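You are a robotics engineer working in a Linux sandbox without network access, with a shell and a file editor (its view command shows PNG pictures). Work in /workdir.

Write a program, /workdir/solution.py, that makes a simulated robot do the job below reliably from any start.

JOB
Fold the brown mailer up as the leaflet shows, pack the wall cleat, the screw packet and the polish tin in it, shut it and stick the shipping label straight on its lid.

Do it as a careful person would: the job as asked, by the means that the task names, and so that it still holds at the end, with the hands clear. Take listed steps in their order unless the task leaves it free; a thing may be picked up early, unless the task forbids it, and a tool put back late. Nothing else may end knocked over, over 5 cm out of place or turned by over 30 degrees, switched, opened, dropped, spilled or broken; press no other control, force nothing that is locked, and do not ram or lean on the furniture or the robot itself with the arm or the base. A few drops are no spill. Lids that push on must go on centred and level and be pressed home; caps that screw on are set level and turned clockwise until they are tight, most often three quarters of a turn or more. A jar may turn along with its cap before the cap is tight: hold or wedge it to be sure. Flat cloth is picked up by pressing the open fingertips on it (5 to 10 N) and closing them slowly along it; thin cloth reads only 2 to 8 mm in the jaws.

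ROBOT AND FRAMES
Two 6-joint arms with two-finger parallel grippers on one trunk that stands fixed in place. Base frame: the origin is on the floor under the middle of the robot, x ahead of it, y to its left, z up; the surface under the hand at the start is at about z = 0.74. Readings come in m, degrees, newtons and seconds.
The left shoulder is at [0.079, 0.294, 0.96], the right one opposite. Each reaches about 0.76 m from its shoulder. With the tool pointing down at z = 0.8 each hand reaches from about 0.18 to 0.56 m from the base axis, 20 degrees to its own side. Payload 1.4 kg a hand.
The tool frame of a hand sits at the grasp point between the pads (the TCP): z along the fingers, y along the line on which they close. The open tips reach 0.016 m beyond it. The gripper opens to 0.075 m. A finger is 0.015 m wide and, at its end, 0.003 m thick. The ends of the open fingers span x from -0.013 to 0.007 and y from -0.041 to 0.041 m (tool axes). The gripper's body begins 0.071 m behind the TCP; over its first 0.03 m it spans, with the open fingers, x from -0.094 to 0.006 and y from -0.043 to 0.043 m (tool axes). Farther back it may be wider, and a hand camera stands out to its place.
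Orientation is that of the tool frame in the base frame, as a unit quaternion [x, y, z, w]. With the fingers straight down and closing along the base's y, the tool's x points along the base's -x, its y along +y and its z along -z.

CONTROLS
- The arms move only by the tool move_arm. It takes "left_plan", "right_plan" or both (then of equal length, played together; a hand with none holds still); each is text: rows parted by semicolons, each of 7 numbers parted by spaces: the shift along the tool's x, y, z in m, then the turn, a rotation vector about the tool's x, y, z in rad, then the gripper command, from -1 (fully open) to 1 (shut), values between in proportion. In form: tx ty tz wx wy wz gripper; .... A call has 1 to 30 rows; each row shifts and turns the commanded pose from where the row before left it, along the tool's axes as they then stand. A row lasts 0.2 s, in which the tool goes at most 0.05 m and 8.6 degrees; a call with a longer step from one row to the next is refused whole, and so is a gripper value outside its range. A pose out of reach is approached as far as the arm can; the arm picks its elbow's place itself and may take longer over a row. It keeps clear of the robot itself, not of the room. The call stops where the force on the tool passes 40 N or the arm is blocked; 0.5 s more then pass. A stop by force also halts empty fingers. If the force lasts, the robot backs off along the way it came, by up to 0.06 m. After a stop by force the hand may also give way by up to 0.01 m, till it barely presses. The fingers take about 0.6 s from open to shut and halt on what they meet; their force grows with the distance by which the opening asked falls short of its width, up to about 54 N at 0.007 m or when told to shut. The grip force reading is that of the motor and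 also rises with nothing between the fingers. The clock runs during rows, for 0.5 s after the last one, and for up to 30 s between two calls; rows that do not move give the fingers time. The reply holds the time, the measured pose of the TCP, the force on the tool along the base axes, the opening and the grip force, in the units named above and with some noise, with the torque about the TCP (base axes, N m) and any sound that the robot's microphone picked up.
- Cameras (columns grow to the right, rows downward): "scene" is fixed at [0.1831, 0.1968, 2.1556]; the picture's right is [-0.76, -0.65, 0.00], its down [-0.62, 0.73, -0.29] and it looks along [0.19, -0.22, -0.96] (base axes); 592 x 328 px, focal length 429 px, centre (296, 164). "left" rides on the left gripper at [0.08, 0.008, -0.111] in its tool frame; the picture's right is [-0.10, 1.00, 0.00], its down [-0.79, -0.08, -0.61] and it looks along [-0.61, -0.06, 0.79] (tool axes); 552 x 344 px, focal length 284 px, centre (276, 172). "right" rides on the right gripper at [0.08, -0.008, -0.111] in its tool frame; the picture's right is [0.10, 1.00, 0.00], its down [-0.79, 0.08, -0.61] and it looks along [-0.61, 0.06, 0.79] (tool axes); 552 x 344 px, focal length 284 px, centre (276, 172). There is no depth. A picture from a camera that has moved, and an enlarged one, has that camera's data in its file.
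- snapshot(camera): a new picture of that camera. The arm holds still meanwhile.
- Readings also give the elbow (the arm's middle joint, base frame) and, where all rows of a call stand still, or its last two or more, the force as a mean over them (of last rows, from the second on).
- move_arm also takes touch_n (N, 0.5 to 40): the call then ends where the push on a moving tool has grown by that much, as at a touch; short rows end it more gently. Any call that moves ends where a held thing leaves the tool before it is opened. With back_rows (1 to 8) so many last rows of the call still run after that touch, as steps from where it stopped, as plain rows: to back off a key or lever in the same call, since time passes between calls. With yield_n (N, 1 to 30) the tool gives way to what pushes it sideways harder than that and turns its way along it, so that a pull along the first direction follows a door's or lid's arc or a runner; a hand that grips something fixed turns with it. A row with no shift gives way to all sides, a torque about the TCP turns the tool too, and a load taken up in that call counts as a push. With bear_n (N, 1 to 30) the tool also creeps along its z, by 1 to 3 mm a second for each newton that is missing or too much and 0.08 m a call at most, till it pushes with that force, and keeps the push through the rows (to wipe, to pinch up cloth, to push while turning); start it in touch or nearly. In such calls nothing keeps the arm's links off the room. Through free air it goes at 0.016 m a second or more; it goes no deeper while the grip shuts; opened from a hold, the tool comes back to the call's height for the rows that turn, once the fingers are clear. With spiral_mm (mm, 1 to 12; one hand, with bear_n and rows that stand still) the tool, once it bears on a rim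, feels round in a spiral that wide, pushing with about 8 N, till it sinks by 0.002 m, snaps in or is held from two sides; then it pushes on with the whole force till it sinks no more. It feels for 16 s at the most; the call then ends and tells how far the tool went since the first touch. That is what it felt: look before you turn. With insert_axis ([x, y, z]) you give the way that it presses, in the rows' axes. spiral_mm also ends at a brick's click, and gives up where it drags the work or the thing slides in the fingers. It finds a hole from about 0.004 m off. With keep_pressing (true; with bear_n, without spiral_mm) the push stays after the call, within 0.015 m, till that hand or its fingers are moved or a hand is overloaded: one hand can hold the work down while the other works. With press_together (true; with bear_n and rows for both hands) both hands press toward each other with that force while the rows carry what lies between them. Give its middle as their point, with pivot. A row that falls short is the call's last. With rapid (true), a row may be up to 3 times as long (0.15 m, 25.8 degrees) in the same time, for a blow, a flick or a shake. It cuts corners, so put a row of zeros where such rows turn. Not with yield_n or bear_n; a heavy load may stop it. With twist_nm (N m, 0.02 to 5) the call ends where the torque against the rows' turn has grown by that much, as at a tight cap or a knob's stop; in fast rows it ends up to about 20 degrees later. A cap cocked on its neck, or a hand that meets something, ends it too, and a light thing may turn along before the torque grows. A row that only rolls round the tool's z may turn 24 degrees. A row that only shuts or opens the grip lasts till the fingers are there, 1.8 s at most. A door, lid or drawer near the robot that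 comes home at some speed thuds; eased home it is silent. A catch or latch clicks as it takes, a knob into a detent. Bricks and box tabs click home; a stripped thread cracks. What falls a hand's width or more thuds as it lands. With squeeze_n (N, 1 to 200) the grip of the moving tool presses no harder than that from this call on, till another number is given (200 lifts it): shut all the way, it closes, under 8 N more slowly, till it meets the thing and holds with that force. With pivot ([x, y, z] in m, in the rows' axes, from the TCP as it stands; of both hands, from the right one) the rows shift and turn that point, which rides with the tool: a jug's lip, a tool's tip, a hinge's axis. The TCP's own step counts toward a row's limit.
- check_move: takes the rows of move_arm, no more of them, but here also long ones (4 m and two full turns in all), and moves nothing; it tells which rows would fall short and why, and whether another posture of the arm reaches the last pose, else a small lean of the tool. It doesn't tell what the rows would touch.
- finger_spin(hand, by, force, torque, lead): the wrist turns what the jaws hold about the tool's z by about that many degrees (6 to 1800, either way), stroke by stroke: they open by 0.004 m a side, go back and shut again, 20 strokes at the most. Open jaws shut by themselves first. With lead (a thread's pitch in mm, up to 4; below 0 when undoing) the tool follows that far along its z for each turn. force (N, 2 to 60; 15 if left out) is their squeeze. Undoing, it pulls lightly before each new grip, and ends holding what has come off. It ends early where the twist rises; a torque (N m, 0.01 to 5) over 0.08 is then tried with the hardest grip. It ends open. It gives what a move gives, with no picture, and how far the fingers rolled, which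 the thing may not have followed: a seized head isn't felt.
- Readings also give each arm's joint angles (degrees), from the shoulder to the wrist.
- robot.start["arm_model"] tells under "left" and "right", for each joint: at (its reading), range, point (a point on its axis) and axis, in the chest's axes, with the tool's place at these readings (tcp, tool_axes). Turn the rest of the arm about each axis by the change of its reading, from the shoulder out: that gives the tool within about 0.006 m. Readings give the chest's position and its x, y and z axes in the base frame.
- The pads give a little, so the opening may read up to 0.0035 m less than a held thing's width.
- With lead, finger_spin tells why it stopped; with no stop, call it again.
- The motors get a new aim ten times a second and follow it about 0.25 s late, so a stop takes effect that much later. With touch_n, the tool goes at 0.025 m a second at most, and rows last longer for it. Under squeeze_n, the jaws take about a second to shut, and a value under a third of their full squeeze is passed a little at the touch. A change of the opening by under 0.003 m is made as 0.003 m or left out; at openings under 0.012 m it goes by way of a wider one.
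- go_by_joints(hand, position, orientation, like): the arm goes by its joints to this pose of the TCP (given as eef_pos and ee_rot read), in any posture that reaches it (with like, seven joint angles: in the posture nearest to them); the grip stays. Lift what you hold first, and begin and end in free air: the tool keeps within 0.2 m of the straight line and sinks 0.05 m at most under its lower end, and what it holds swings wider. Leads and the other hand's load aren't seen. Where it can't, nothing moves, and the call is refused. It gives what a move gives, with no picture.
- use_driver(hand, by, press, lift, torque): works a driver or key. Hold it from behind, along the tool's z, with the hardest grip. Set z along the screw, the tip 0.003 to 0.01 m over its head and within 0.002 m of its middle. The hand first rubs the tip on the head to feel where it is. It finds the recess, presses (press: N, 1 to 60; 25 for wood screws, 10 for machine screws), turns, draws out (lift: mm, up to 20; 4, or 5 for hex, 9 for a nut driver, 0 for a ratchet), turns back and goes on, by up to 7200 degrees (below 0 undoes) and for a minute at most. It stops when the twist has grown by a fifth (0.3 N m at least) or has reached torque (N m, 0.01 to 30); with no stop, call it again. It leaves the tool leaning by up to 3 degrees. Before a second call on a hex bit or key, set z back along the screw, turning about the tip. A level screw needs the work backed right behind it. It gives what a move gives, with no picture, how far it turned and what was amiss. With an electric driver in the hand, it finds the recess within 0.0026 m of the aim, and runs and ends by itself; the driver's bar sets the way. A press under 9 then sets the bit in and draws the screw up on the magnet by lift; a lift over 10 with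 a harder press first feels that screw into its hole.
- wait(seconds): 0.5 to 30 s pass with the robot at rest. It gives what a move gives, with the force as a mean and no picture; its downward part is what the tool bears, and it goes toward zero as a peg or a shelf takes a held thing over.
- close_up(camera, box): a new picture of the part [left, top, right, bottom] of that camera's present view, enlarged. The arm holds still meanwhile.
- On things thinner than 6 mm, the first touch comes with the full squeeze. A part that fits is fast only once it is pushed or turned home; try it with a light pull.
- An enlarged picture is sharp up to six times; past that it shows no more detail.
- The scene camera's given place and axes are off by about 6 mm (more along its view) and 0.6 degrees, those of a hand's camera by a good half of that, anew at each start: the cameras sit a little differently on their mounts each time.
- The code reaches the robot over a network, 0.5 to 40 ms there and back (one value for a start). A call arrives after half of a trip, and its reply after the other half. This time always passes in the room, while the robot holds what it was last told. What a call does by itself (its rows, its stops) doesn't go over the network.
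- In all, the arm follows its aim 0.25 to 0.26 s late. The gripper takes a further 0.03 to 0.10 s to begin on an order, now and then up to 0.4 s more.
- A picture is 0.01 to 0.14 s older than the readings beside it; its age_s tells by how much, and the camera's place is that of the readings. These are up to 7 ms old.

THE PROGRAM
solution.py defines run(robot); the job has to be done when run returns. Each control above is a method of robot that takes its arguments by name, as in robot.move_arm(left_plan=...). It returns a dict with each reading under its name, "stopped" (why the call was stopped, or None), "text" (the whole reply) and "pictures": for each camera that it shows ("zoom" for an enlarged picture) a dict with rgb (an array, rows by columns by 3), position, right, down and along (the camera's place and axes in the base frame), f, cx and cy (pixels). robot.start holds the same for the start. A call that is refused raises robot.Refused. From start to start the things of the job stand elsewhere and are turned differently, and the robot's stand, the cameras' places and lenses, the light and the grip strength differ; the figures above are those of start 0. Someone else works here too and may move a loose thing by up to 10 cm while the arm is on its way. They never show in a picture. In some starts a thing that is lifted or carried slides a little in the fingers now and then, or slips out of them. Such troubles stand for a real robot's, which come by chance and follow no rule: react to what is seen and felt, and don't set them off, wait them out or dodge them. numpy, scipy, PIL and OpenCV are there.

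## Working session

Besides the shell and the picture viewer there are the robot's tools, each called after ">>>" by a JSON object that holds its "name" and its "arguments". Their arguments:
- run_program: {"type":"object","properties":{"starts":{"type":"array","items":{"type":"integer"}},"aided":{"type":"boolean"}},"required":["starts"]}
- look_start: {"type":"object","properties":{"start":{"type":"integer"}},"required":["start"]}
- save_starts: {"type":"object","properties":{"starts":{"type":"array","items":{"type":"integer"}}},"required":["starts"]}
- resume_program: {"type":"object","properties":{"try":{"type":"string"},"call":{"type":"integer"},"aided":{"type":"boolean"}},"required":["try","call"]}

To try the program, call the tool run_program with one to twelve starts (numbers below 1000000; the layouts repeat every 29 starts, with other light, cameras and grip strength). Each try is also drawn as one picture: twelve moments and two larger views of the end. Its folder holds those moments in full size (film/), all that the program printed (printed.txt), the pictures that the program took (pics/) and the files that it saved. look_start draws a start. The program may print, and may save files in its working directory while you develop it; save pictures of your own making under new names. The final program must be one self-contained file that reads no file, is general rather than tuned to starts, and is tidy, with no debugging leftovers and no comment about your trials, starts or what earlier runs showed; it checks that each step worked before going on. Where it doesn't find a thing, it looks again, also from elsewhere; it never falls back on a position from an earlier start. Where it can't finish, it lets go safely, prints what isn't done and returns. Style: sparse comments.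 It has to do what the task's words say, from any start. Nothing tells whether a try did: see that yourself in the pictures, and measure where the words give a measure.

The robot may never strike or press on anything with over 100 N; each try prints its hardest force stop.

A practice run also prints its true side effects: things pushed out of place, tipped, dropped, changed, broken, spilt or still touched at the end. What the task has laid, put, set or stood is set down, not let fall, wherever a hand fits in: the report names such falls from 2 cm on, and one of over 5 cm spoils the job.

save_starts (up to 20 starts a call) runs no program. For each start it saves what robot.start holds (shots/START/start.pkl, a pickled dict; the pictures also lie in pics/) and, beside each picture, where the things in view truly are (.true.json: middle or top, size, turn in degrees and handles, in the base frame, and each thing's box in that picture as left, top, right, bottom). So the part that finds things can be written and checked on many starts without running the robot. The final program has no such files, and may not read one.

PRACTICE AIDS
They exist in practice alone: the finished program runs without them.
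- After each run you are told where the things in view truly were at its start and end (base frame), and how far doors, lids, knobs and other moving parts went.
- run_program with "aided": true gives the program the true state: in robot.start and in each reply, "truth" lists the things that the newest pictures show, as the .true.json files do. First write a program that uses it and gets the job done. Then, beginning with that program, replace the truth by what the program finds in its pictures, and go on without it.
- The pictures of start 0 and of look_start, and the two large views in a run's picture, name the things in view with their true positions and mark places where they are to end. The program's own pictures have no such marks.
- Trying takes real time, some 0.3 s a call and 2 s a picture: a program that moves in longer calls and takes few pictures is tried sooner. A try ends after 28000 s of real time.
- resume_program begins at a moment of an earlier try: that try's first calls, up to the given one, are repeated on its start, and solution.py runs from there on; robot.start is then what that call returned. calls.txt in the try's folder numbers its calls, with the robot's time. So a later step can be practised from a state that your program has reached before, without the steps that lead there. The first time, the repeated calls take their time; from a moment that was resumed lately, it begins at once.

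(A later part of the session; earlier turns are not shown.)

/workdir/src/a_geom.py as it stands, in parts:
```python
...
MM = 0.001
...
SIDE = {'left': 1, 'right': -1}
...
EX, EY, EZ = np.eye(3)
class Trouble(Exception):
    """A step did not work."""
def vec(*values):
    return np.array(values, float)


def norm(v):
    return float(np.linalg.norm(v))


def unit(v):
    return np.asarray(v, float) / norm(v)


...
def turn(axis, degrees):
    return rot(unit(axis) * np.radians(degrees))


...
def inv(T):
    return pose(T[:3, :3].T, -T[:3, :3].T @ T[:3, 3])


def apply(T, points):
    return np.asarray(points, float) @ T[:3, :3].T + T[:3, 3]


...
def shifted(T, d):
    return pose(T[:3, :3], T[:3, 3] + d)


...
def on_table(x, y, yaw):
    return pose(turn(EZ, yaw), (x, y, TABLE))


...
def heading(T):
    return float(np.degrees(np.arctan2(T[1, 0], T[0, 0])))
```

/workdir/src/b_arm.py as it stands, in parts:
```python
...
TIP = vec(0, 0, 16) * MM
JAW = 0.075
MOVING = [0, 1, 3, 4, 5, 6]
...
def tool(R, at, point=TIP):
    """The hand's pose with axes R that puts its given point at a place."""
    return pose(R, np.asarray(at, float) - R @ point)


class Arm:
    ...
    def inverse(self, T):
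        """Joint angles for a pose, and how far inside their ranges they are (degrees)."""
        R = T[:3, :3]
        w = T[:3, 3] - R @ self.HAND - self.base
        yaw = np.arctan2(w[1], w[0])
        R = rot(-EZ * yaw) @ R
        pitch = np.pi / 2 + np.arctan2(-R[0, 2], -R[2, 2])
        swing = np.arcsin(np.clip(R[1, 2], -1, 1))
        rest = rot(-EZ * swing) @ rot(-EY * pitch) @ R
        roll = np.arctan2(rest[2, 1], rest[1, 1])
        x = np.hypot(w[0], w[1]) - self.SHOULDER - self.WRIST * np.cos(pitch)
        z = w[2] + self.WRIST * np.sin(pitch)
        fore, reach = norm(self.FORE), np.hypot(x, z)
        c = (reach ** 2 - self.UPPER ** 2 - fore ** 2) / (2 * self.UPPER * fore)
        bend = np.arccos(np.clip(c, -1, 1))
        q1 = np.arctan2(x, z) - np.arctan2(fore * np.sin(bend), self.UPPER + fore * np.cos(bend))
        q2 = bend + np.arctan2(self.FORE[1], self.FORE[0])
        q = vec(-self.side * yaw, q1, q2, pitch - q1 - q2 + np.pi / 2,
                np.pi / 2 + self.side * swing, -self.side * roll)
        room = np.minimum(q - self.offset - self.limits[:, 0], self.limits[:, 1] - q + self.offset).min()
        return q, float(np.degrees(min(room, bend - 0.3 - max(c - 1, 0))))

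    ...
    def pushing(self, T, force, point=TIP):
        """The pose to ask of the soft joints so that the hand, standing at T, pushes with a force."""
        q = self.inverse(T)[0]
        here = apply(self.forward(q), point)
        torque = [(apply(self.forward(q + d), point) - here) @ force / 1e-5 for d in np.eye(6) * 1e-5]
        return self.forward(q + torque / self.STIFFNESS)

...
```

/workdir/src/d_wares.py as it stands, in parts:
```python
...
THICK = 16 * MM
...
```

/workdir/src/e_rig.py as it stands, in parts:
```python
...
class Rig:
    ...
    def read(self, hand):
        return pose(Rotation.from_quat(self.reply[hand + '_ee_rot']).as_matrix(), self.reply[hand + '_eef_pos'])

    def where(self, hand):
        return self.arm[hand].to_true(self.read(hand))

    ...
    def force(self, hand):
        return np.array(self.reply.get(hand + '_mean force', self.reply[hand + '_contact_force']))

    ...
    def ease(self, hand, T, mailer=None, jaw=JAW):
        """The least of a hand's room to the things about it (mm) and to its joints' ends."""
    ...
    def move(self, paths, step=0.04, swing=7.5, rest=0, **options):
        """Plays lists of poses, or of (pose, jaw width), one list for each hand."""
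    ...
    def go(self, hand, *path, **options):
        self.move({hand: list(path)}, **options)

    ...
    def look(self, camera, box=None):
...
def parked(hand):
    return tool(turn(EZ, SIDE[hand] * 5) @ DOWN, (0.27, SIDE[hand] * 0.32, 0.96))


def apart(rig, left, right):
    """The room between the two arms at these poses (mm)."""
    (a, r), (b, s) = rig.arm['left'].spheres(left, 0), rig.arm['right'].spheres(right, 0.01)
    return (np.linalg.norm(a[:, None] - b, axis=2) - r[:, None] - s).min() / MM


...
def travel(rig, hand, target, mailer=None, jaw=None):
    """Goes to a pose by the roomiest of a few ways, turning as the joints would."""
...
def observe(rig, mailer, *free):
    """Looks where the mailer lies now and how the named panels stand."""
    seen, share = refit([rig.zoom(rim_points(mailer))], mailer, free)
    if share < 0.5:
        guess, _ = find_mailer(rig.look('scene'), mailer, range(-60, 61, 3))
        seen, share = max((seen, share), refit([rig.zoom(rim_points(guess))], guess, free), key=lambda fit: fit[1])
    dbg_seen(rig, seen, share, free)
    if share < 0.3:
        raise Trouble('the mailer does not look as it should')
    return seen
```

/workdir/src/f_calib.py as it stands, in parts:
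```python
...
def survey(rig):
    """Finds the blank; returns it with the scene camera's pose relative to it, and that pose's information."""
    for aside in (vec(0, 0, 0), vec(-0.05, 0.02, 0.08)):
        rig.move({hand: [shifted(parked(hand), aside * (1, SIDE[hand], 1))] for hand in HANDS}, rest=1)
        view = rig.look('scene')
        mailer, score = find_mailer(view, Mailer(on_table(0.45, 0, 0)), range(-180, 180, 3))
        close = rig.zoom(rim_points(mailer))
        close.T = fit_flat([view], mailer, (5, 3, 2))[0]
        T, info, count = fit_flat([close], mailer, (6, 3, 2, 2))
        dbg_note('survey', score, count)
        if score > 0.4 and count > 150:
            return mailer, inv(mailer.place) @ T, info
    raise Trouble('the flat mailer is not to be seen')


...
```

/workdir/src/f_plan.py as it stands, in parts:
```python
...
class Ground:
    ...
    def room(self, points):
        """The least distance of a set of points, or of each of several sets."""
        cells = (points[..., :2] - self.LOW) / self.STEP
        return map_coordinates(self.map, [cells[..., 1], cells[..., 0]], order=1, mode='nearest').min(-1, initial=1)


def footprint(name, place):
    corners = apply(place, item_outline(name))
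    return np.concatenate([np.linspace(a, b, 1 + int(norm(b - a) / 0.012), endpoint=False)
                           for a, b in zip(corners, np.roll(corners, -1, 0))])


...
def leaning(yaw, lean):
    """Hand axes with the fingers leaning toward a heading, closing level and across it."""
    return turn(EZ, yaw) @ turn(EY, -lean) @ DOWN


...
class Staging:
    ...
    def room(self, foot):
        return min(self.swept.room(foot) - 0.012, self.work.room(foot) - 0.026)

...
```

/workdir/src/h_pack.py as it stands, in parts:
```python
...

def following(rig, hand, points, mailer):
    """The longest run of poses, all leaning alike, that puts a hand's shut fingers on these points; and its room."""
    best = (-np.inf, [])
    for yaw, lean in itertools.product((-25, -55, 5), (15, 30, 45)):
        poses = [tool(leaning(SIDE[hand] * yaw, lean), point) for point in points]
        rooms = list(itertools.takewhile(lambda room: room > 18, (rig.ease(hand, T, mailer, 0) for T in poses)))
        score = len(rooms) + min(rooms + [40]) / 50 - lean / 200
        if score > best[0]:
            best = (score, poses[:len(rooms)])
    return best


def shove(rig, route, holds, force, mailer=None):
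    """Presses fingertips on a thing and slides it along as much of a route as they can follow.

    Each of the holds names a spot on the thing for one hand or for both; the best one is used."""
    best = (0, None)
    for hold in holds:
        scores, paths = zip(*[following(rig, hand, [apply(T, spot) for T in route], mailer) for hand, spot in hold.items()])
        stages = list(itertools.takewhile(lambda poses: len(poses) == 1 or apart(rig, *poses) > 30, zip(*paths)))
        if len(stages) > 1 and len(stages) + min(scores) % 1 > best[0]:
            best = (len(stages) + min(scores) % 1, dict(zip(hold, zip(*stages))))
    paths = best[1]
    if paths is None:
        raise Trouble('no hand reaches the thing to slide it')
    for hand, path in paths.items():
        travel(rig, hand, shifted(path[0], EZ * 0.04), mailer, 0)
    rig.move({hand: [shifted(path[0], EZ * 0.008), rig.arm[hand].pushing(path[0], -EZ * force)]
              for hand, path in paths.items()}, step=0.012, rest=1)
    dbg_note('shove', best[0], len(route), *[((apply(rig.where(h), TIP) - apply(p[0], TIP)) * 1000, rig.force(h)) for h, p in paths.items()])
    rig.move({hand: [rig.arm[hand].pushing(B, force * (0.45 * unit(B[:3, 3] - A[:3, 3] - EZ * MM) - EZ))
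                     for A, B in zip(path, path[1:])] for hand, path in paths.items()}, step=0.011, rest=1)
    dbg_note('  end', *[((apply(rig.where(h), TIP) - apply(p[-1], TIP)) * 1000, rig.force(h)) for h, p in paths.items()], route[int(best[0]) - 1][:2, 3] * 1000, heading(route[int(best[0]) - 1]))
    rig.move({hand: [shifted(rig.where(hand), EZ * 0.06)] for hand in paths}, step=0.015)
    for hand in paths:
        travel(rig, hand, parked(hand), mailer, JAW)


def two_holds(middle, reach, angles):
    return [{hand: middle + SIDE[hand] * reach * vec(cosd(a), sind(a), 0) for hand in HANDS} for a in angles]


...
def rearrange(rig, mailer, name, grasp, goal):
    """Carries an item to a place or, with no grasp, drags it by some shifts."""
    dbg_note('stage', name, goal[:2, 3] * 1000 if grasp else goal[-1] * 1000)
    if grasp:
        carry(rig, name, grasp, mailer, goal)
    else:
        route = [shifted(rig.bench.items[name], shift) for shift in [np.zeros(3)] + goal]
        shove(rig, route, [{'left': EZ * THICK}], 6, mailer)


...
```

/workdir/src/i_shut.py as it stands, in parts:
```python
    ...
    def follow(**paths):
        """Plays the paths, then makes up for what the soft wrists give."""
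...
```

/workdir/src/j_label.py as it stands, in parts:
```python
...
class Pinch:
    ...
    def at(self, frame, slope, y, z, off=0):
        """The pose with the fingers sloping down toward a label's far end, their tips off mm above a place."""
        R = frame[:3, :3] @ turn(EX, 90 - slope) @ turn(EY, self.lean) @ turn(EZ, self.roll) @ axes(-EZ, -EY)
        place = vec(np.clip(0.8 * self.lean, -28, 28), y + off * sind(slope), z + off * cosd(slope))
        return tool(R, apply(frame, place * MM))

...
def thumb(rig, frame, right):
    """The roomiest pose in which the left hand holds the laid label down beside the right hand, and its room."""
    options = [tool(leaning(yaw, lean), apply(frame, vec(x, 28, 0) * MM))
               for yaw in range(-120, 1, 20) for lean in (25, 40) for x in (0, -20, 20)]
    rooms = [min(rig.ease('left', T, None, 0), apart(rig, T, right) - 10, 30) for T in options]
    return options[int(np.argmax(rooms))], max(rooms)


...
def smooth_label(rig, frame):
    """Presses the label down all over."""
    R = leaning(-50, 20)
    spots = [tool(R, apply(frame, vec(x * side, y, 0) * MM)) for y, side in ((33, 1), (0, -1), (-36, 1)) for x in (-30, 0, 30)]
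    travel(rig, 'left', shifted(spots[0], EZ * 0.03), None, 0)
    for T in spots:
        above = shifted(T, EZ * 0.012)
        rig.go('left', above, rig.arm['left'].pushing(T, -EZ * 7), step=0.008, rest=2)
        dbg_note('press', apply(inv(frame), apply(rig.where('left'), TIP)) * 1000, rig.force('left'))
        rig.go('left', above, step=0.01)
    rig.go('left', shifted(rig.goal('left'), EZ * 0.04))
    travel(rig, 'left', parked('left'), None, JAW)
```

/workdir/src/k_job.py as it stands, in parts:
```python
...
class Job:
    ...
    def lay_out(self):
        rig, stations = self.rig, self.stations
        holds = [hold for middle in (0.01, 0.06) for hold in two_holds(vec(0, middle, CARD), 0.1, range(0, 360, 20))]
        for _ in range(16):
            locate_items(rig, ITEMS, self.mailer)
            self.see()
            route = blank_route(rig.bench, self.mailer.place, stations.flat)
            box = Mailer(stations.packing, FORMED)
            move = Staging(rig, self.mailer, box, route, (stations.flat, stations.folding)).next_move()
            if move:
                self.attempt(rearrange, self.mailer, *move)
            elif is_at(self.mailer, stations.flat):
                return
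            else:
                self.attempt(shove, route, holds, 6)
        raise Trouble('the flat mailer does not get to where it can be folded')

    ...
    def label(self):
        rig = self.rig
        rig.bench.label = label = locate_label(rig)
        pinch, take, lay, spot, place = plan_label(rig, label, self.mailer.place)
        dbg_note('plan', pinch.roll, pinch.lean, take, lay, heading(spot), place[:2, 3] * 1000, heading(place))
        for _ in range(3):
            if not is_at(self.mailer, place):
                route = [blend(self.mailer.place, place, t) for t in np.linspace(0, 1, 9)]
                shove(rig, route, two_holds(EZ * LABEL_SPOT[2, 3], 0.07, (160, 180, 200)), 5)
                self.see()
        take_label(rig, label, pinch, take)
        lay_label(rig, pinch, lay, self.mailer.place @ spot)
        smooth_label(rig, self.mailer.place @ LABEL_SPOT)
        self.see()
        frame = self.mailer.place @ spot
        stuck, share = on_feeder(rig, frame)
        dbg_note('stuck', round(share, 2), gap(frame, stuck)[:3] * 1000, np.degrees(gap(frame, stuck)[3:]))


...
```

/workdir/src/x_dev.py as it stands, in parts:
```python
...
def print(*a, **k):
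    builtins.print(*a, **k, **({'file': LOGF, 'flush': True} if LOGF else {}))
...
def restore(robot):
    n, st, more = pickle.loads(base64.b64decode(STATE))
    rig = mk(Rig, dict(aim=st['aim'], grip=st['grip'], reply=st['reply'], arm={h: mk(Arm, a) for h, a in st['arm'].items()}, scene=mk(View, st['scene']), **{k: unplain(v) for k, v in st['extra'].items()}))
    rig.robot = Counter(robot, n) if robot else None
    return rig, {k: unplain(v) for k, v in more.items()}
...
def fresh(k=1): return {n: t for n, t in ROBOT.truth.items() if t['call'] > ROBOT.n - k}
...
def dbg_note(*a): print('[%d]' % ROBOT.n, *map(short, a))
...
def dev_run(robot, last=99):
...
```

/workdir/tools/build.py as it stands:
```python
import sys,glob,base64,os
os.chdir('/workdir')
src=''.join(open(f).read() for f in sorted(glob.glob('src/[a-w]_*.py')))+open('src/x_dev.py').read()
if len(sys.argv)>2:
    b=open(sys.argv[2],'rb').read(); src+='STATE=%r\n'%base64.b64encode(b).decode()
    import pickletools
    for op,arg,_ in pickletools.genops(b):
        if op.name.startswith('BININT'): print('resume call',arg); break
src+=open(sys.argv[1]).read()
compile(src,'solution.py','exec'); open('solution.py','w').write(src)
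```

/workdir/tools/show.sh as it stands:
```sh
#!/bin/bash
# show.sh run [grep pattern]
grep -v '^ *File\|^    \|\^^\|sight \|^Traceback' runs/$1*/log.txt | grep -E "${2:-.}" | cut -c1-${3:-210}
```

```bash
cd /workdir; tools/show.sh 072_start5 'shove|end|seen|set|Look' | tail -12; tools/show.sh 072_start6 '' | sed -n '5,60p' | grep -v ' cleat 0\|sh tin 0' | head -34
```

```text
[47] seen [ 533.9 -102.2] 78.6 0.88 | (538 -93 80 0) 
[51] seen [ 533.9 -102.2] 78.6 0.87 | (538 -93 80 0) 
[60] set [0.1 0.6 4. ] [-0.4  0.1  2.1]
[66] seen [ 533.9 -102.3] 78.5 0.88 | (538 -93 80 0) 
[75] set [-0.2  0.4  3.3] [-0.2  0.6  2. ]
[81] seen [ 533.9 -102.2] 78.6 0.87 | (538 -93 80 0) 
[84] shove 25.6 34 [-4.7  4.8  0.3] [ 0.6  0.2 16.5] [-6.6 -3.9  1.2] [-9.9 -5.5 29.5]
[86]   end [5.3 4.6 1.3] [-0.9  6.7 10.6] [ 4.3 -3.6  2.8] [-3.4 -8.4 11.4] [388.9  47.9] -143.0
[95] seen [469.5   1.3] 71.3 0.04 | (437 97 -178 0) 
CK 1 44 t 49.0
[47]   packet 0.88 [693.8  71.8] 173 | [686.  80. 748.] -4.0
[48] seen [444.5 -48. ] -123.6 0.87 | (439 -43 -123 0) 
[48] stage wall cleat [380. 302.]
[52] low [-5.2  0.6  0.3] [-5.5  0.8  8.9]
[53] held 43.1
[58] set [1.7 0.1 2.4] [-0.1  0.1  2.4]
[63]   packet 0.89 [693.7  71.8] 172 | [686.  80. 748.] -4.0
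[64] seen [444.5 -48. ] -123.6 0.86 | (439 -43 -123 0) 
[64] stage polish tin [490. 302.]
[68] low [-4.2  0.7 -0.1] [-9.   0.8  5.3]
[69] held 50.9
[73] set [-0.5 -1.1  3.4] [ 0.1 -0.2  1.4]
[78]   packet 0.88 [693.8  71.8] 173 | [686.  80. 748.] -4.0
[79] seen [444.5 -48. ] -123.6 0.86 | (439 -43 -123 0) 
[79] stage screw packet [-140.  180.    0.]
[81] shove 13.2 13 [-1.   1.6  1.2] [-10.5   2.7  13.6]
[83]   end [-10.4   1.  -13.3] [ 5.9 -0.7  0.6] [553.8 251.8] 172.6
[88]   packet 0.88 [698.5  70.4] 172 | [691.  78. 748.] -5.0
[89] seen [444.5 -48. ] -123.6 0.87 | (439 -43 -123 0) 
[89] stage screw packet [-140.  180.    0.]
Looking again, as no hand reaches the thing to slide it
[92]   packet 0.90 [698.4  69.4] 173 | [691.  78. 748.] -5.0
[93] seen [444.5 -48. ] -123.6 0.86 | (439 -43 -123 0) 
[93] stage screw packet [-140.  180.    0.]
Looking again, as no hand reaches the thing to slide it
[96]   packet 0.88 [698.5  70.4] 172 | [691.  78. 748.] -5.0
[97] seen [444.5 -48. ] -123.6 0.87 | (439 -43 -123 0) 
[97] stage screw packet [-140.  180.    0.]
Looking again, as no hand reaches the thing to slide it
[100]   packet 0.90 [698.4  69.4] 173 | [691.  78. 748.] -5.0
[101] seen [444.5 -48. ] -123.6 0.86 | (439 -43 -123 0) 
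[101] stage screw packet [-140.  180.    0.]
Looking again, as no hand reaches the thing to slide it
```

```bash
cd /workdir && cat > src/x1.py <<'E'
def run(robot):
    rig,st=restore(robot); m=st['mailer']; arm=rig.arm['left']
    def place():
        rig.look('left'); t=fresh().get('brown mailer')
        if not t: rig.look('scene'); t=fresh().get('brown mailer')
        return on_table(*t['centre'][:2],t['yaw'])
    p=m.at(0,40,3); s=1
    for lean,roll,jaw,F in [(0,0,0,6),(8,0,0,6),(15,0,0,6),(25,0,0,6),(35,0,0,6),(45,0,0,6),(-15,0,0,6),(15,20,0,6),(30,0,0.02,6),(35,90,0,6),(35,180,0,6),(45,0,0,14),(35,0,0,2)]:
        R=leaning(-30,lean)@turn(EZ,roll) if roll>=90 else leaning(-30,lean)@turn(EX,roll)
        if roll==90: R=leaning(-30,lean)@turn(EZ,-90)
        T=tool(R,p)
        if arm.room(T)<3: print(lean,roll,'no'); continue
        travel(rig,'left',shifted(T,EZ*0.03),None,jaw)
        rig.go('left',shifted(T,EZ*0.008),arm.pushing(T,-EZ*F),step=0.008,rest=1)
        out=[]
        for d in (vec(0,0.04,0),vec(0.03,0.04,0),vec(0,0,0)):
            a=apply(rig.where('left'),TIP); A=place()
            rig.go('left',arm.pushing(shifted(T,d),-EZ*F),step=0.008,rest=1)
            b=apply(rig.where('left'),TIP); B=place()
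            out+= [(b-a)[:2]*1000,(apply(B@inv(A),a)-a)[:2]*1000,round(rig.force('left')[2]),'|']
        print(lean,roll,jaw,F,*out)
        rig.go('left',shifted(T,EZ*0.03),step=0.01)
E
python3 tools/build.py src/x1.py runs/070_start6/ck_1.pkl
```

```text
resume call 44
```

>>> {"name": "resume_program", "arguments": {"try": "070_start6", "call": 44, "aided": true}}

```text
start 6: the program crashed; ended at 131 s after 74 calls; force stops 1, the hardest at 40 N; side effects: kit mailer is still touched; picture: runs/073_start6/film.png
truly, at the start (base frame, m): brown mailer middle [0.439, -0.043, 0.741], turned -123.0 degrees; wall cleat middle [0.388, 0.258, 0.748], turned 148.0 degrees; brown mailer inside top [0.442, -0.045, 0.743], turned -123.0 degrees; screw packet middle [0.686, 0.08, 0.748], turned -4.0 degrees; polish tin middle [0.572, 0.244, 0.748], turned -33.0 degrees; shipping label middle [0.56, -0.459, 0.815], turned -115.0 degrees; brown mailer front wall middle [0.355, 0.011, 0.741], turned to 0.0 degrees (shut 90.0, open 0.0); brown mailer left front ear middle [0.426, 0.119, 0.741], turned to -0.0 degrees (shut 90.0, open 0.0); brown mailer right front ear middle [0.286, -0.099, 0.741], turned to -0.0 degrees (shut 90.0, open 0.0); brown mailer right outer wall middle [0.364, -0.159, 0.741], turned to 0.0 degrees (shut 90.0, open 0.0); brown mailer right wall top middle [0.343, -0.191, 0.741], turned to 0.0 degrees (shut 90.0, open 0.0); brown mailer right inner wall middle [0.323, -0.222, 0.741], turned to 0.0 degrees (shut 90.0, open 0.0); brown mailer left outer wall middle [0.514, 0.073, 0.741], turned to 0.0 degrees (shut 90.0, open 0.0); brown mailer right back ear middle [0.452, -0.205, 0.741], turned to 0.0 degrees (shut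 90.0, open 0.0); brown mailer left wall top middle [0.534, 0.105, 0.741], turned to 0.0 degrees (shut 90.0, open 0.0); brown mailer left inner wall middle [0.554, 0.136, 0.741], turned to 0.0 degrees (shut 90.0, open 0.0)
truly, at the end (base frame, m): brown mailer middle [0.487, -0.029, 0.741], turned -124.0 degrees; wall cleat middle [0.388, 0.258, 0.748], turned 148.0 degrees; brown mailer inside top [0.49, -0.031, 0.743], turned -124.0 degrees; screw packet middle [0.703, 0.084, 0.748], turned 11.0 degrees; polish tin middle [0.579, 0.257, 0.748], turned -28.0 degrees; shipping label middle [0.56, -0.459, 0.815], turned -115.0 degrees; brown mailer right outer wall middle [0.411, -0.144, 0.742], turned to 0.0 degrees (shut 90.0, open 0.0); brown mailer front wall middle [0.404, 0.026, 0.742], turned to 0.1 degrees (shut 90.0, open 0.0); brown mailer back wall middle [0.571, -0.084, 0.742], turned to 0.0 degrees (shut 90.0, open 0.0); brown mailer right front ear middle [0.333, -0.083, 0.742], turned to 0.0 degrees (shut 90.0, open 0.0); brown mailer right wall top middle [0.39, -0.176, 0.742], turned to 0.0 degrees (shut 90.0, open 0.0); brown mailer right back ear middle [0.498, -0.192, 0.742], turned to 0.2 degrees (shut 90.0, open 0.0); brown mailer right inner wall middle [0.369, -0.207, 0.742], turned to 0.0 degrees (shut 90.0, open 0.0); brown mailer left outer wall middle [0.563, 0.086, 0.742], turned to 0.1 degrees (shut 90.0, open 0.0); brown mailer left front ear middle [0.476, 0.133, 0.742], turned to 0.0 degrees (shut 90.0, open 0.0); brown mailer left back ear middle [0.641, 0.024, 0.742], turned to 0.7 degrees (shut 90.0, open 0.0)
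truly, parts that move: brown mailer front wall turns from 90 (shut) to 0 (open) degrees: 0 at the start, 0 to 0.1 on the way, 0.1 at the end; brown mailer left front ear turns from 90 (shut) to 0 (open) degrees: -0 at the start, -0 to -0 on the way, 0 at the end; brown mailer right front ear turns from 90 (shut) to 0 (open) degrees: -0 at the start, -0 to -0 on the way, 0 at the end; brown mailer right outer wall turns from 90 (shut) to 0 (open) degrees: 0 at the start, 0 to 0.2 on the way, 0 at the end; brown mailer right wall top turns from 90 (shut) to 0 (open) degrees: 0 at the start, 0 to 0 on the way, 0 at the end; brown mailer right inner wall turns from 90 (shut) to 0 (open) degrees: 0 at the start, 0 to 0 on the way, 0 at the end; brown mailer left outer wall turns from 90 (shut) to 0 (open) degrees: 0 at the start, 0 to 0.2 on the way, 0.1 at the end; brown mailer right back ear turns from 90 (shut) to 0 (open) degrees: 0 at the start, 0 to 0.2 on the way, 0.2 at the end
Traceback (most recent call last):
  File "solution.py", line 2150, in run
    rig.go('left',shifted(T,EZ*0.008),arm.pushing(T,-EZ*F),step=0.008,rest=1)
    ~~~~~~^^^^^^^^^^^^^^^^^^^^^^^^^^^^^^^^^^^^^^^^^^^^^^^^^^^^^^^^^^^^^^^^^^^
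  File "solution.py", line 814, in go
    self.move({hand: list(path)}, **options)
    ~~~~~~~~~^^^^^^^^^^^^^^^^^^^^^^^^^^^^^^^
  File "solution.py", line 790, in move
    self.play(tracks, **options)
    ~~~~~~~~~^^^^^^^^^^^^^^^^^^^
  File "solution.py", line 2131, in _logged
    try: _play(self,tracks,**o)
         ~~~~~^^^^^^^^^^^^^^^^^
  File "solution.py", line 811, in play
    raise Trouble(self.reply['stopped'] or 'a pose was out of reach')
<run_path>.Trouble: stopped in row 12 (left hand): the force on the tool passed its limit at 40 N (the readings are from after the stop); the commanded pose is now the measured one
```

```bash
cd /workdir && tools/show.sh 073
```

```text
0 0 no
8 0 no
15 0 no
25 0 0 6 [ 5.1 16.3] [2. 8.] 8 | [14.4  8.5] [10.  8.] 14 | [-7.2 -9.1] [-1. -2.] 12 |
35 0 0 6 [ 5.4 18. ] [ 2.5 11.5] 3 | [18.7  5.9] [15.  3.] 17 | [ -8.6 -12.2] [-2. -3.] 13 |
45 0 0 6 [ 3.4 39. ] [ 0. -0.] 6 | [28.2  1.4] [ 0. -0.] 8 | [-31.1 -41.9] [ 0. -0.] 9 |
-15 0 no
15 20 0 6 [ 3.1 22.9] [ 0.4 14.8] 6 | [24.  20.9] [11.  6.] -3 | [ -7.  -36.5] [-12.8 -20.5] 16 |
30 0 0.02 6 [ 6.7 18.1] [ 3.4 10.8] 6 | [14.7  7.7] [10.  5.] 16 | [ -7.4 -11.8] [ 0. -3.] 14 |
35 90 0 6 [ 1.  30.8] [-0.7 24. ] 3 | [22.9  2.2] [20. -0.] 12 | [-13. -28.] [ -5.5 -20.9] 8 |
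35 180 no
  [118] STOPPED stopped in row 12 (left hand): the force on the tool passed its limit at 40 N (the readings are from after the stop); the commanded pose is now the measured one
```

```bash
cd /workdir && python3 - <<'E'
f='src/x1.py'; s=open(f).read()
s=s.replace("[(0,0,0,6),(8,0,0,6),(15,0,0,6),(25,0,0,6),(35,0,0,6),(45,0,0,6),(-15,0,0,6),(15,20,0,6),(30,0,0.02,6),(35,90,0,6),(35,180,0,6),(45,0,0,14),(35,0,0,2)]","[(40,0,0,5),(45,90,0,5),(55,90,0,5),(50,45,0,5),(45,70,0,5),(30,0,0,4),(22,0,0,4)]")
s=s.replace("        R=leaning(-30,lean)@turn(EZ,roll) if roll>=90 else leaning(-30,lean)@turn(EX,roll)\n        if roll==90: R=leaning(-30,lean)@turn(EZ,-90)\n","        R=leaning(-30,lean)@turn(EZ,-roll)\n")
s=s.replace("        out=[]\n","        out=[]; last=vec(0,0,0)\n").replace("arm.pushing(shifted(T,d),-EZ*F),step=0.008,rest=1)","arm.pushing(shifted(T,d),F*(0.7*unit(d-last)-EZ)),step=0.008,rest=1); last=d")
s=s.replace("p=m.at(0,40,3)","p=m.at(-30,20,3)")
open(f,'w').write(s)
E
python3 tools/build.py src/x1.py runs/070_start6/ck_1.pkl
```

```text
resume call 44
```

>>> {"name": "resume_program", "arguments": {"try": "070_start6", "call": 44, "aided": true}}

```text
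start 6: the program ran to its end; ended at 143 s after 84 calls; force stops 0; side effects: none; picture: runs/074_start6/film.png
truly, at the start (base frame, m): brown mailer middle [0.439, -0.043, 0.741], turned -123.0 degrees; wall cleat middle [0.388, 0.258, 0.748], turned 148.0 degrees; brown mailer inside top [0.442, -0.045, 0.743], turned -123.0 degrees; screw packet middle [0.686, 0.08, 0.748], turned -4.0 degrees; polish tin middle [0.572, 0.244, 0.748], turned -33.0 degrees; shipping label middle [0.56, -0.459, 0.815], turned -115.0 degrees; brown mailer front wall middle [0.355, 0.011, 0.741], turned to 0.0 degrees (shut 90.0, open 0.0); brown mailer left front ear middle [0.426, 0.119, 0.741], turned to -0.0 degrees (shut 90.0, open 0.0); brown mailer right front ear middle [0.286, -0.099, 0.741], turned to -0.0 degrees (shut 90.0, open 0.0); brown mailer right outer wall middle [0.364, -0.159, 0.741], turned to 0.0 degrees (shut 90.0, open 0.0); brown mailer right wall top middle [0.343, -0.191, 0.741], turned to 0.0 degrees (shut 90.0, open 0.0); brown mailer right inner wall middle [0.323, -0.222, 0.741], turned to 0.0 degrees (shut 90.0, open 0.0); brown mailer left outer wall middle [0.514, 0.073, 0.741], turned to 0.0 degrees (shut 90.0, open 0.0); brown mailer right back ear middle [0.452, -0.205, 0.741], turned to 0.0 degrees (shut 90.0, open 0.0); brown mailer left wall top middle [0.534, 0.105, 0.741], turned to 0.0 degrees (shut 90.0, open 0.0); brown mailer left inner wall middle [0.554, 0.136, 0.741], turned to 0.0 degrees (shut 90.0, open 0.0)
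truly, at the end (base frame, m): brown mailer middle [0.485, -0.067, 0.742], turned -123.0 degrees; wall cleat middle [0.388, 0.258, 0.748], turned 148.0 degrees; brown mailer inside top [0.488, -0.069, 0.743], turned -123.0 degrees; screw packet middle [0.696, 0.075, 0.748], turned -17.0 degrees; polish tin middle [0.572, 0.244, 0.748], turned -33.0 degrees; shipping label middle [0.56, -0.459, 0.815], turned -115.0 degrees; brown mailer front wall middle [0.401, -0.013, 0.742], turned to 0.1 degrees (shut 90.0, open 0.0); brown mailer left outer wall middle [0.559, 0.049, 0.742], turned to 0.0 degrees (shut 90.0, open 0.0); brown mailer left front ear middle [0.472, 0.096, 0.742], turned to 0.0 degrees (shut 90.0, open 0.0); brown mailer back wall middle [0.569, -0.121, 0.741], turned to -0.0 degrees (shut 90.0, open 0.0); brown mailer left wall top middle [0.58, 0.081, 0.742], turned to 0.0 degrees (shut 90.0, open 0.0); brown mailer right front ear middle [0.332, -0.122, 0.742], turned to 0.1 degrees (shut 90.0, open 0.0); brown mailer right outer wall middle [0.41, -0.183, 0.742], turned to 0.0 degrees (shut 90.0, open 0.0); brown mailer left back ear middle [0.638, -0.011, 0.742], turned to 0.1 degrees (shut 90.0, open 0.0); brown mailer left inner wall middle [0.6, 0.113, 0.742], turned to 0.0 degrees (shut 90.0, open 0.0); brown mailer right wall top middle [0.39, -0.215, 0.742], turned to 0.0 degrees (shut 90.0, open 0.0)
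truly, parts that move: brown mailer front wall turns from 90 (shut) to 0 (open) degrees: 0 at the start, 0 to 0.1 on the way, 0.1 at the end; brown mailer left front ear turns from 90 (shut) to 0 (open) degrees: -0 at the start, -0 to -0 on the way, 0 at the end; brown mailer right front ear turns from 90 (shut) to 0 (open) degrees: -0 at the start, -0 to 0.1 on the way, 0.1 at the end; brown mailer right outer wall turns from 90 (shut) to 0 (open) degrees: 0 at the start, 0 to 0.1 on the way, 0 at the end; brown mailer right wall top turns from 90 (shut) to 0 (open) degrees: 0 at the start, 0 to 0 on the way, 0 at the end; brown mailer right inner wall turns from 90 (shut) to 0 (open) degrees: 0 at the start, 0 to 0 on the way, 0 at the end; brown mailer left outer wall turns from 90 (shut) to 0 (open) degrees: 0 at the start, 0 to 0.1 on the way, 0 at the end; brown mailer right back ear turns from 90 (shut) to 0 (open) degrees: 0 at the start, 0 to 0.2 on the way, 0.2 at the end
```

```bash
cd /workdir && tools/show.sh 074
```

```text
40 0 0 5 [ 5.8 31.4] [ 3. 22.] 6 | [31.9  5.1] [25.8  2.7] 8 | [-30.7 -40.7] [-18.9 -27.4] 8 |
45 90 0 5 [ 5.8 40.6] [-0.7  5.6] 4 | [30.5  1.1] [19.9 -2.6] 6 | [-38.9 -49.2] [-3. -5.] 3 |
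55 90 0 5 [ 2.1 41.4] [-0.  5.] 2 | [32.6  2.1] [ 9.  -1.3] 6 | [-36.  -47.6] [ -8.  -12.3] 3 |
50 45 0 5 [ 5.3 43.6] [0. 0.] 6 | [31.1  1. ] [0. 0.] 5 | [-39.8 -52. ] [0. 0.] 5 |
45 70 0 5 [ 5.5 40.7] [-0.5  1.9] 4 | [32.1  3.4] [ 1. -0.] 5 | [-39.2 -52.2] [-2.3 -1.2] 3 |
30 0 0 4 [ 7.7 27.8] [ 5.6 17.9] 7 | [29.3  6.6] [20.8  4.8] 8 | [-27.5 -38.7] [-14.6 -23.4] 6 |
22 0 0 4 [ 5.9 25.3] [ 4.7 17. ] 8 | [25.5  8.2] [18.8  7. ] 8 | [-22.4 -37. ] [-13.6 -24.7] 8 |
```

```bash
cd /workdir && python3 - <<'E'
f='src/b_arm.py'; s=open(f).read()
s=s.replace("min(room, bend - 0.3 - max(c - 1, 0))","min(room, 0.6 * (bend - 0.15) - max(c - 1, 0))")
s=s.replace("JAW = 0.075","CORNER = vec(5, 0, 16) * MM  # where leaning fingertips touch\nJAW = 0.075")
open(f,'w').write(s)
f='src/h_pack.py'; s=open(f).read()
a=s.index("def following("); b=s.index("def two_holds(")
s=s[:a]+'''def following(rig, hand, points, mailer):
    """The longest run of poses, all leaning alike, that puts a hand's shut fingers on these points; and its merit."""
    best = ([], 0)
    for yaw, lean in itertools.product((-20, -50, 10), (15, 27, 39)):  # leaning more, the pads would not touch
        poses = [tool(leaning(SIDE[hand] * yaw, lean), point, CORNER) for point in points]
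        rooms = list(itertools.takewhile(lambda room: room > 7, (rig.ease(hand, T, mailer, 0) for T in poses)))
        merit = min(rooms + [36]) / 12 - lean / 30
        if len(rooms) + merit > len(best[0]) + best[1]:
            best = (poses[:len(rooms)], merit)
    return best


def shove(rig, route, holds, mailer=None, force=5):
    """Presses fingertips on a thing and slides it along as much of a route as they can follow.

    Each of the holds names a spot on the thing for one hand or for both; the best one is used."""
    best = (-np.inf, None)
    for hold in holds:
        paths, merits = zip(*[following(rig, hand, [apply(T, spot) for T in route], mailer) for hand, spot in hold.items()])
        stages = list(itertools.takewhile(lambda poses: len(poses) == 1 or apart(rig, *poses) > 30, zip(*paths)))
        score = len(stages) + min(merits) - (100 * norm(hold['left'][:2]) if len(hold) == 1 else 0)
        if len(stages) > 1 and score > best[0]:
            best = (score, dict(zip(hold, zip(*stages))))
    paths = best[1]
    if paths is None:
        raise Trouble('no hand reaches the thing to slide it')

    def dragging(hand, A, B):
        way = unit(B[:3, 3] - A[:3, 3] - EZ * 0.2 * MM)
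        return rig.arm[hand].pushing(shifted(B, way * 5 * MM), force * (0.9 * way - EZ), CORNER)

    for hand, path in paths.items():
        travel(rig, hand, shifted(path[0], EZ * 0.04), mailer, 0)
    rig.move({hand: [shifted(path[0], EZ * 0.008), rig.arm[hand].pushing(path[0], -EZ * force, CORNER)]
              for hand, path in paths.items()}, step=0.008, rest=1)
    dbg_note('shove', len(paths['left']), len(route), *[((apply(rig.where(h), TIP) - apply(p[0], TIP)) * 1000, rig.force(h), round(np.degrees(np.arccos(-p[0][2, 2])))) for h, p in paths.items()])
    rig.move({hand: [dragging(hand, A, B) for A, B in zip(path, path[1:])] for hand, path in paths.items()}, step=0.011, rest=1)
    dbg_note('  end', *[((apply(rig.where(h), TIP) - apply(p[-1], TIP)) * 1000, rig.force(h)) for h, p in paths.items()], route[len(paths['left']) - 1][:2, 3] * 1000, heading(route[len(paths['left']) - 1]))
    rig.move({hand: [shifted(rig.where(hand), EZ * 0.06)] for hand in paths}, step=0.015)
    for hand in paths:
        travel(rig, hand, parked(hand), mailer, JAW)


'''+s[b:]
s=s.replace("shove(rig, route, [{'left': EZ * THICK}], 6, mailer)","spots = np.vstack([np.zeros(3), 0.7 * footprint(name, np.eye(4))[::2]]) + EZ * THICK\n        shove(rig, route, [{'left': spot} for spot in spots], mailer)")
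open(f,'w').write(s)
f='src/k_job.py'; s=open(f).read()
s=s.replace("route, holds, 6)","route, holds)").replace("(160, 180, 200)), 5)","(160, 180, 200)))")
open(f,'w').write(s)
f='src/e_rig.py'; s=open(f).read()
s=s.replace("range(-60, 61, 3)","range(-180, 180, 3)"); open(f,'w').write(s)
f='src/j_label.py'; s=open(f).read()
s=s.replace("apply(frame, vec(x, 28, 0) * MM))","apply(frame, vec(x, 28, 0) * MM), CORNER)").replace("apply(frame, vec(x * side, y, 0) * MM)) for","apply(frame, vec(x * side, y, 0) * MM), CORNER) for")
open(f,'w').write(s)
E
cat > src/x1.py <<'E'
def run(robot):
    dev_run(robot)
E
python3 tools/build.py src/x1.py
```

```text
(no output)
```

>>> {"name": "run_program", "arguments": {"starts": [5,6], "aided": true}}

```text
start 5: the program ran to its end; ended at 514 s after 259 calls; force stops 2, the hardest at 48 N; side effects: none; picture: runs/075_start5/film.png
truly, at the start (base frame, m): brown mailer middle [0.538, -0.093, 0.741], turned 80.0 degrees; wall cleat middle [0.316, 0.247, 0.748], turned -172.0 degrees; brown mailer inside top [0.534, -0.092, 0.743], turned 80.0 degrees; screw packet middle [0.583, 0.277, 0.748], turned -8.0 degrees; polish tin middle [0.479, 0.386, 0.748], turned 123.0 degrees; shipping label middle [0.335, -0.348, 0.815], turned -122.0 degrees; brown mailer right lid wing middle [0.363, 0.058, 0.741], turned to 0.0 degrees (shut 90.0, open 0.0); brown mailer tuck flap middle [0.249, -0.041, 0.741], turned to -0.0 degrees (shut 90.0, open 0.0); brown mailer lid middle [0.343, -0.058, 0.741], turned to 0.0 degrees (shut 90.0, open 0.0); brown mailer right back ear middle [0.464, 0.052, 0.741], turned to 0.0 degrees (shut 90.0, open 0.0); brown mailer left lid wing middle [0.321, -0.174, 0.741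], turned to 0.0 degrees (shut 90.0, open 0.0); brown mailer back wall middle [0.439, -0.075, 0.741], turned to -0.0 degrees (shut 90.0, open 0.0); brown mailer right inner wall middle [0.576, 0.117, 0.741], turned to 0.0 degrees (shut 90.0, open 0.0); brown mailer left back ear middle [0.418, -0.203, 0.741], turned to 0.0 degrees (shut 90.0, open 0.0); brown mailer right wall top middle [0.569, 0.08, 0.741], turned to 0.0 degrees (shut 90.0, open 0.0); brown mailer right outer wall middle [0.562, 0.043, 0.741], turned to 0.0 degrees (shut 90.0, open 0.0)
truly, at the end (base frame, m): brown mailer middle [0.366, 0.018, 0.742], turned -92.0 degrees; wall cleat middle [0.319, 0.402, 0.748], turned -89.0 degrees; brown mailer inside top [0.37, 0.018, 0.743], turned -92.0 degrees; screw packet middle [0.3, 0.332, 0.748], turned 91.0 degrees; polish tin middle [0.479, 0.386, 0.748], turned 123.0 degrees; shipping label middle [0.335, -0.348, 0.815], turned -122.0 degrees; label feeder middle [0.363, -0.365, 0.777], turned -122.0 degrees; brown mailer right inner wall middle [0.358, -0.195, 0.742], turned to 0.1 degrees (shut 90.0, open 0.0); brown mailer left inner wall middle [0.375, 0.231, 0.742], turned to 0.1 degrees (shut 90.0, open 0.0); brown mailer right wall top middle [0.36, -0.158, 0.742], turned to 0.2 degrees (shut 90.0, open 0.0); brown mailer left wall top middle [0.373, 0.194, 0.742], turned to 0.0 degrees (shut 90.0, open 0.0); brown mailer left front ear middle [0.273, 0.151, 0.742], turned to 0.2 degrees (shut 90.0, open 0.0); brown mailer right front ear middle [0.263, -0.107, 0.742], turned to 0.4 degrees (shut 90.0, open 0.0); brown mailer left outer wall middle [0.372, 0.156, 0.742], turned to -0.0 degrees (shut 90.0, open 0.0); brown mailer right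 outer wall middle [0.361, -0.12, 0.742], turned to 0.0 degrees (shut 90.0, open 0.0); brown mailer right back ear middle [0.46, -0.115, 0.742], turned to 0.9 degrees (shut 90.0, open 0.0)
truly, parts that move: brown mailer right lid wing turns from 90 (shut) to 0 (open) degrees: 0 at the start, 0 to 0.9 on the way, 0.9 at the end; brown mailer tuck flap turns from 90 (shut) to 0 (open) degrees: -0 at the start, -0 to 0.4 on the way, 0.2 at the end; brown mailer lid turns from 90 (shut) to 0 (open) degrees: 0 at the start, 0 to 0.1 on the way, -0 at the end; brown mailer right back ear turns from 90 (shut) to 0 (open) degrees: 0 at the start, 0 to 1 on the way, 0.9 at the end; brown mailer left lid wing turns from 90 (shut) to 0 (open) degrees: 0 at the start, 0 to 0.5 on the way, 0.4 at the end; brown mailer back wall turns from 90 (shut) to 0 (open) degrees: -0 at the start, -0.1 to -0 on the way, -0 at the end; brown mailer right inner wall turns from 90 (shut) to 0 (open) degrees: 0 at the start, -0.1 to 0.1 on the way, 0.1 at the end; brown mailer left back ear turns from 90 (shut) to 0 (open) degrees: 0 at the start, 0 to 0.5 on the way, 0.4 at the end
FAILED lay_out 256 Trouble('the flat mailer does not get to where it can be folded')

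start 6: the program ran to its end; ended at 207 s after 140 calls; force stops 0; side effects: none; picture: runs/075_start6/film.png
truly, at the start (base frame, m): brown mailer middle [0.439, -0.043, 0.741], turned -123.0 degrees; wall cleat middle [0.388, 0.258, 0.748], turned 148.0 degrees; brown mailer inside top [0.442, -0.045, 0.743], turned -123.0 degrees; screw packet middle [0.686, 0.08, 0.748], turned -4.0 degrees; polish tin middle [0.572, 0.244, 0.748], turned -33.0 degrees; shipping label middle [0.56, -0.459, 0.815], turned -115.0 degrees; brown mailer front wall middle [0.355, 0.011, 0.741], turned to 0.0 degrees (shut 90.0, open 0.0); brown mailer left front ear middle [0.426, 0.119, 0.741], turned to -0.0 degrees (shut 90.0, open 0.0); brown mailer right front ear middle [0.286, -0.099, 0.741], turned to -0.0 degrees (shut 90.0, open 0.0); brown mailer right outer wall middle [0.364, -0.159, 0.741], turned to 0.0 degrees (shut 90.0, open 0.0); brown mailer right wall top middle [0.343, -0.191, 0.741], turned to 0.0 degrees (shut 90.0, open 0.0); brown mailer right inner wall middle [0.323, -0.222, 0.741], turned to 0.0 degrees (shut 90.0, open 0.0); brown mailer left outer wall middle [0.514, 0.073, 0.741], turned to 0.0 degrees (shut 90.0, open 0.0); brown mailer right back ear middle [0.452, -0.205, 0.741], turned to 0.0 degrees (shut 90.0, open 0.0); brown mailer left wall top middle [0.534, 0.105, 0.741], turned to 0.0 degrees (shut 90.0, open 0.0); brown mailer left inner wall middle [0.554, 0.136, 0.741], turned to 0.0 degrees (shut 90.0, open 0.0)
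truly, at the end (base frame, m): brown mailer middle [0.439, -0.043, 0.741], turned -123.0 degrees; wall cleat middle [0.375, 0.305, 0.748], turned 91.0 degrees; brown mailer inside top [0.442, -0.045, 0.743], turned -123.0 degrees; screw packet middle [0.689, 0.079, 0.748], turned -5.0 degrees; polish tin middle [0.484, 0.294, 0.748], turned -3.0 degrees; shipping label middle [0.56, -0.459, 0.815], turned -115.0 degrees; brown mailer right inner wall middle [0.323, -0.222, 0.741], turned to 0.0 degrees (shut 90.0, open 0.0); brown mailer right wall top middle [0.343, -0.191, 0.741], turned to 0.0 degrees (shut 90.0, open 0.0); brown mailer right outer wall middle [0.364, -0.159, 0.741], turned to 0.0 degrees (shut 90.0, open 0.0); brown mailer right back ear middle [0.452, -0.205, 0.741], turned to 0.0 degrees (shut 90.0, open 0.0); brown mailer right front ear middle [0.286, -0.099, 0.741], turned to -0.0 degrees (shut 90.0, open 0.0); brown mailer left front ear middle [0.426, 0.119, 0.741], turned to -0.0 degrees (shut 90.0, open 0.0); brown mailer right lid wing middle [0.542, -0.25, 0.741], turned to 0.0 degrees (shut 90.0, open 0.0); brown mailer front wall middle [0.355, 0.011, 0.741], turned to 0.0 degrees (shut 90.0, open 0.0); brown mailer back wall middle [0.523, -0.097, 0.741], turned to -0.0 degrees (shut 90.0, open 0.0); label feeder middle [0.59, -0.473, 0.777], turned -115.0 degrees
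truly, parts that move: brown mailer front wall turns from 90 (shut) to 0 (open) degrees: 0 at the start, 0 to 0 on the way, 0 at the end; brown mailer left front ear turns from 90 (shut) to 0 (open) degrees: -0 at the start, -0 to -0 on the way, -0 at the end; brown mailer right front ear turns from 90 (shut) to 0 (open) degrees: -0 at the start, -0 to -0 on the way, -0 at the end; brown mailer right outer wall turns from 90 (shut) to 0 (open) degrees: 0 at the start, 0 to 0 on the way, 0 at the end; brown mailer right wall top turns from 90 (shut) to 0 (open) degrees: 0 at the start, 0 to 0 on the way, 0 at the end; brown mailer right inner wall turns from 90 (shut) to 0 (open) degrees: 0 at the start, 0 to 0 on the way, 0 at the end; brown mailer left outer wall turns from 90 (shut) to 0 (open) degrees: 0 at the start, 0 to 0 on the way, 0 at the end; brown mailer right back ear turns from 90 (shut) to 0 (open) degrees: 0 at the start, 0 to 0 on the way, 0 at the end
FAILED lay_out 137 Trouble('the flat mailer does not get to where it can be folded')
```

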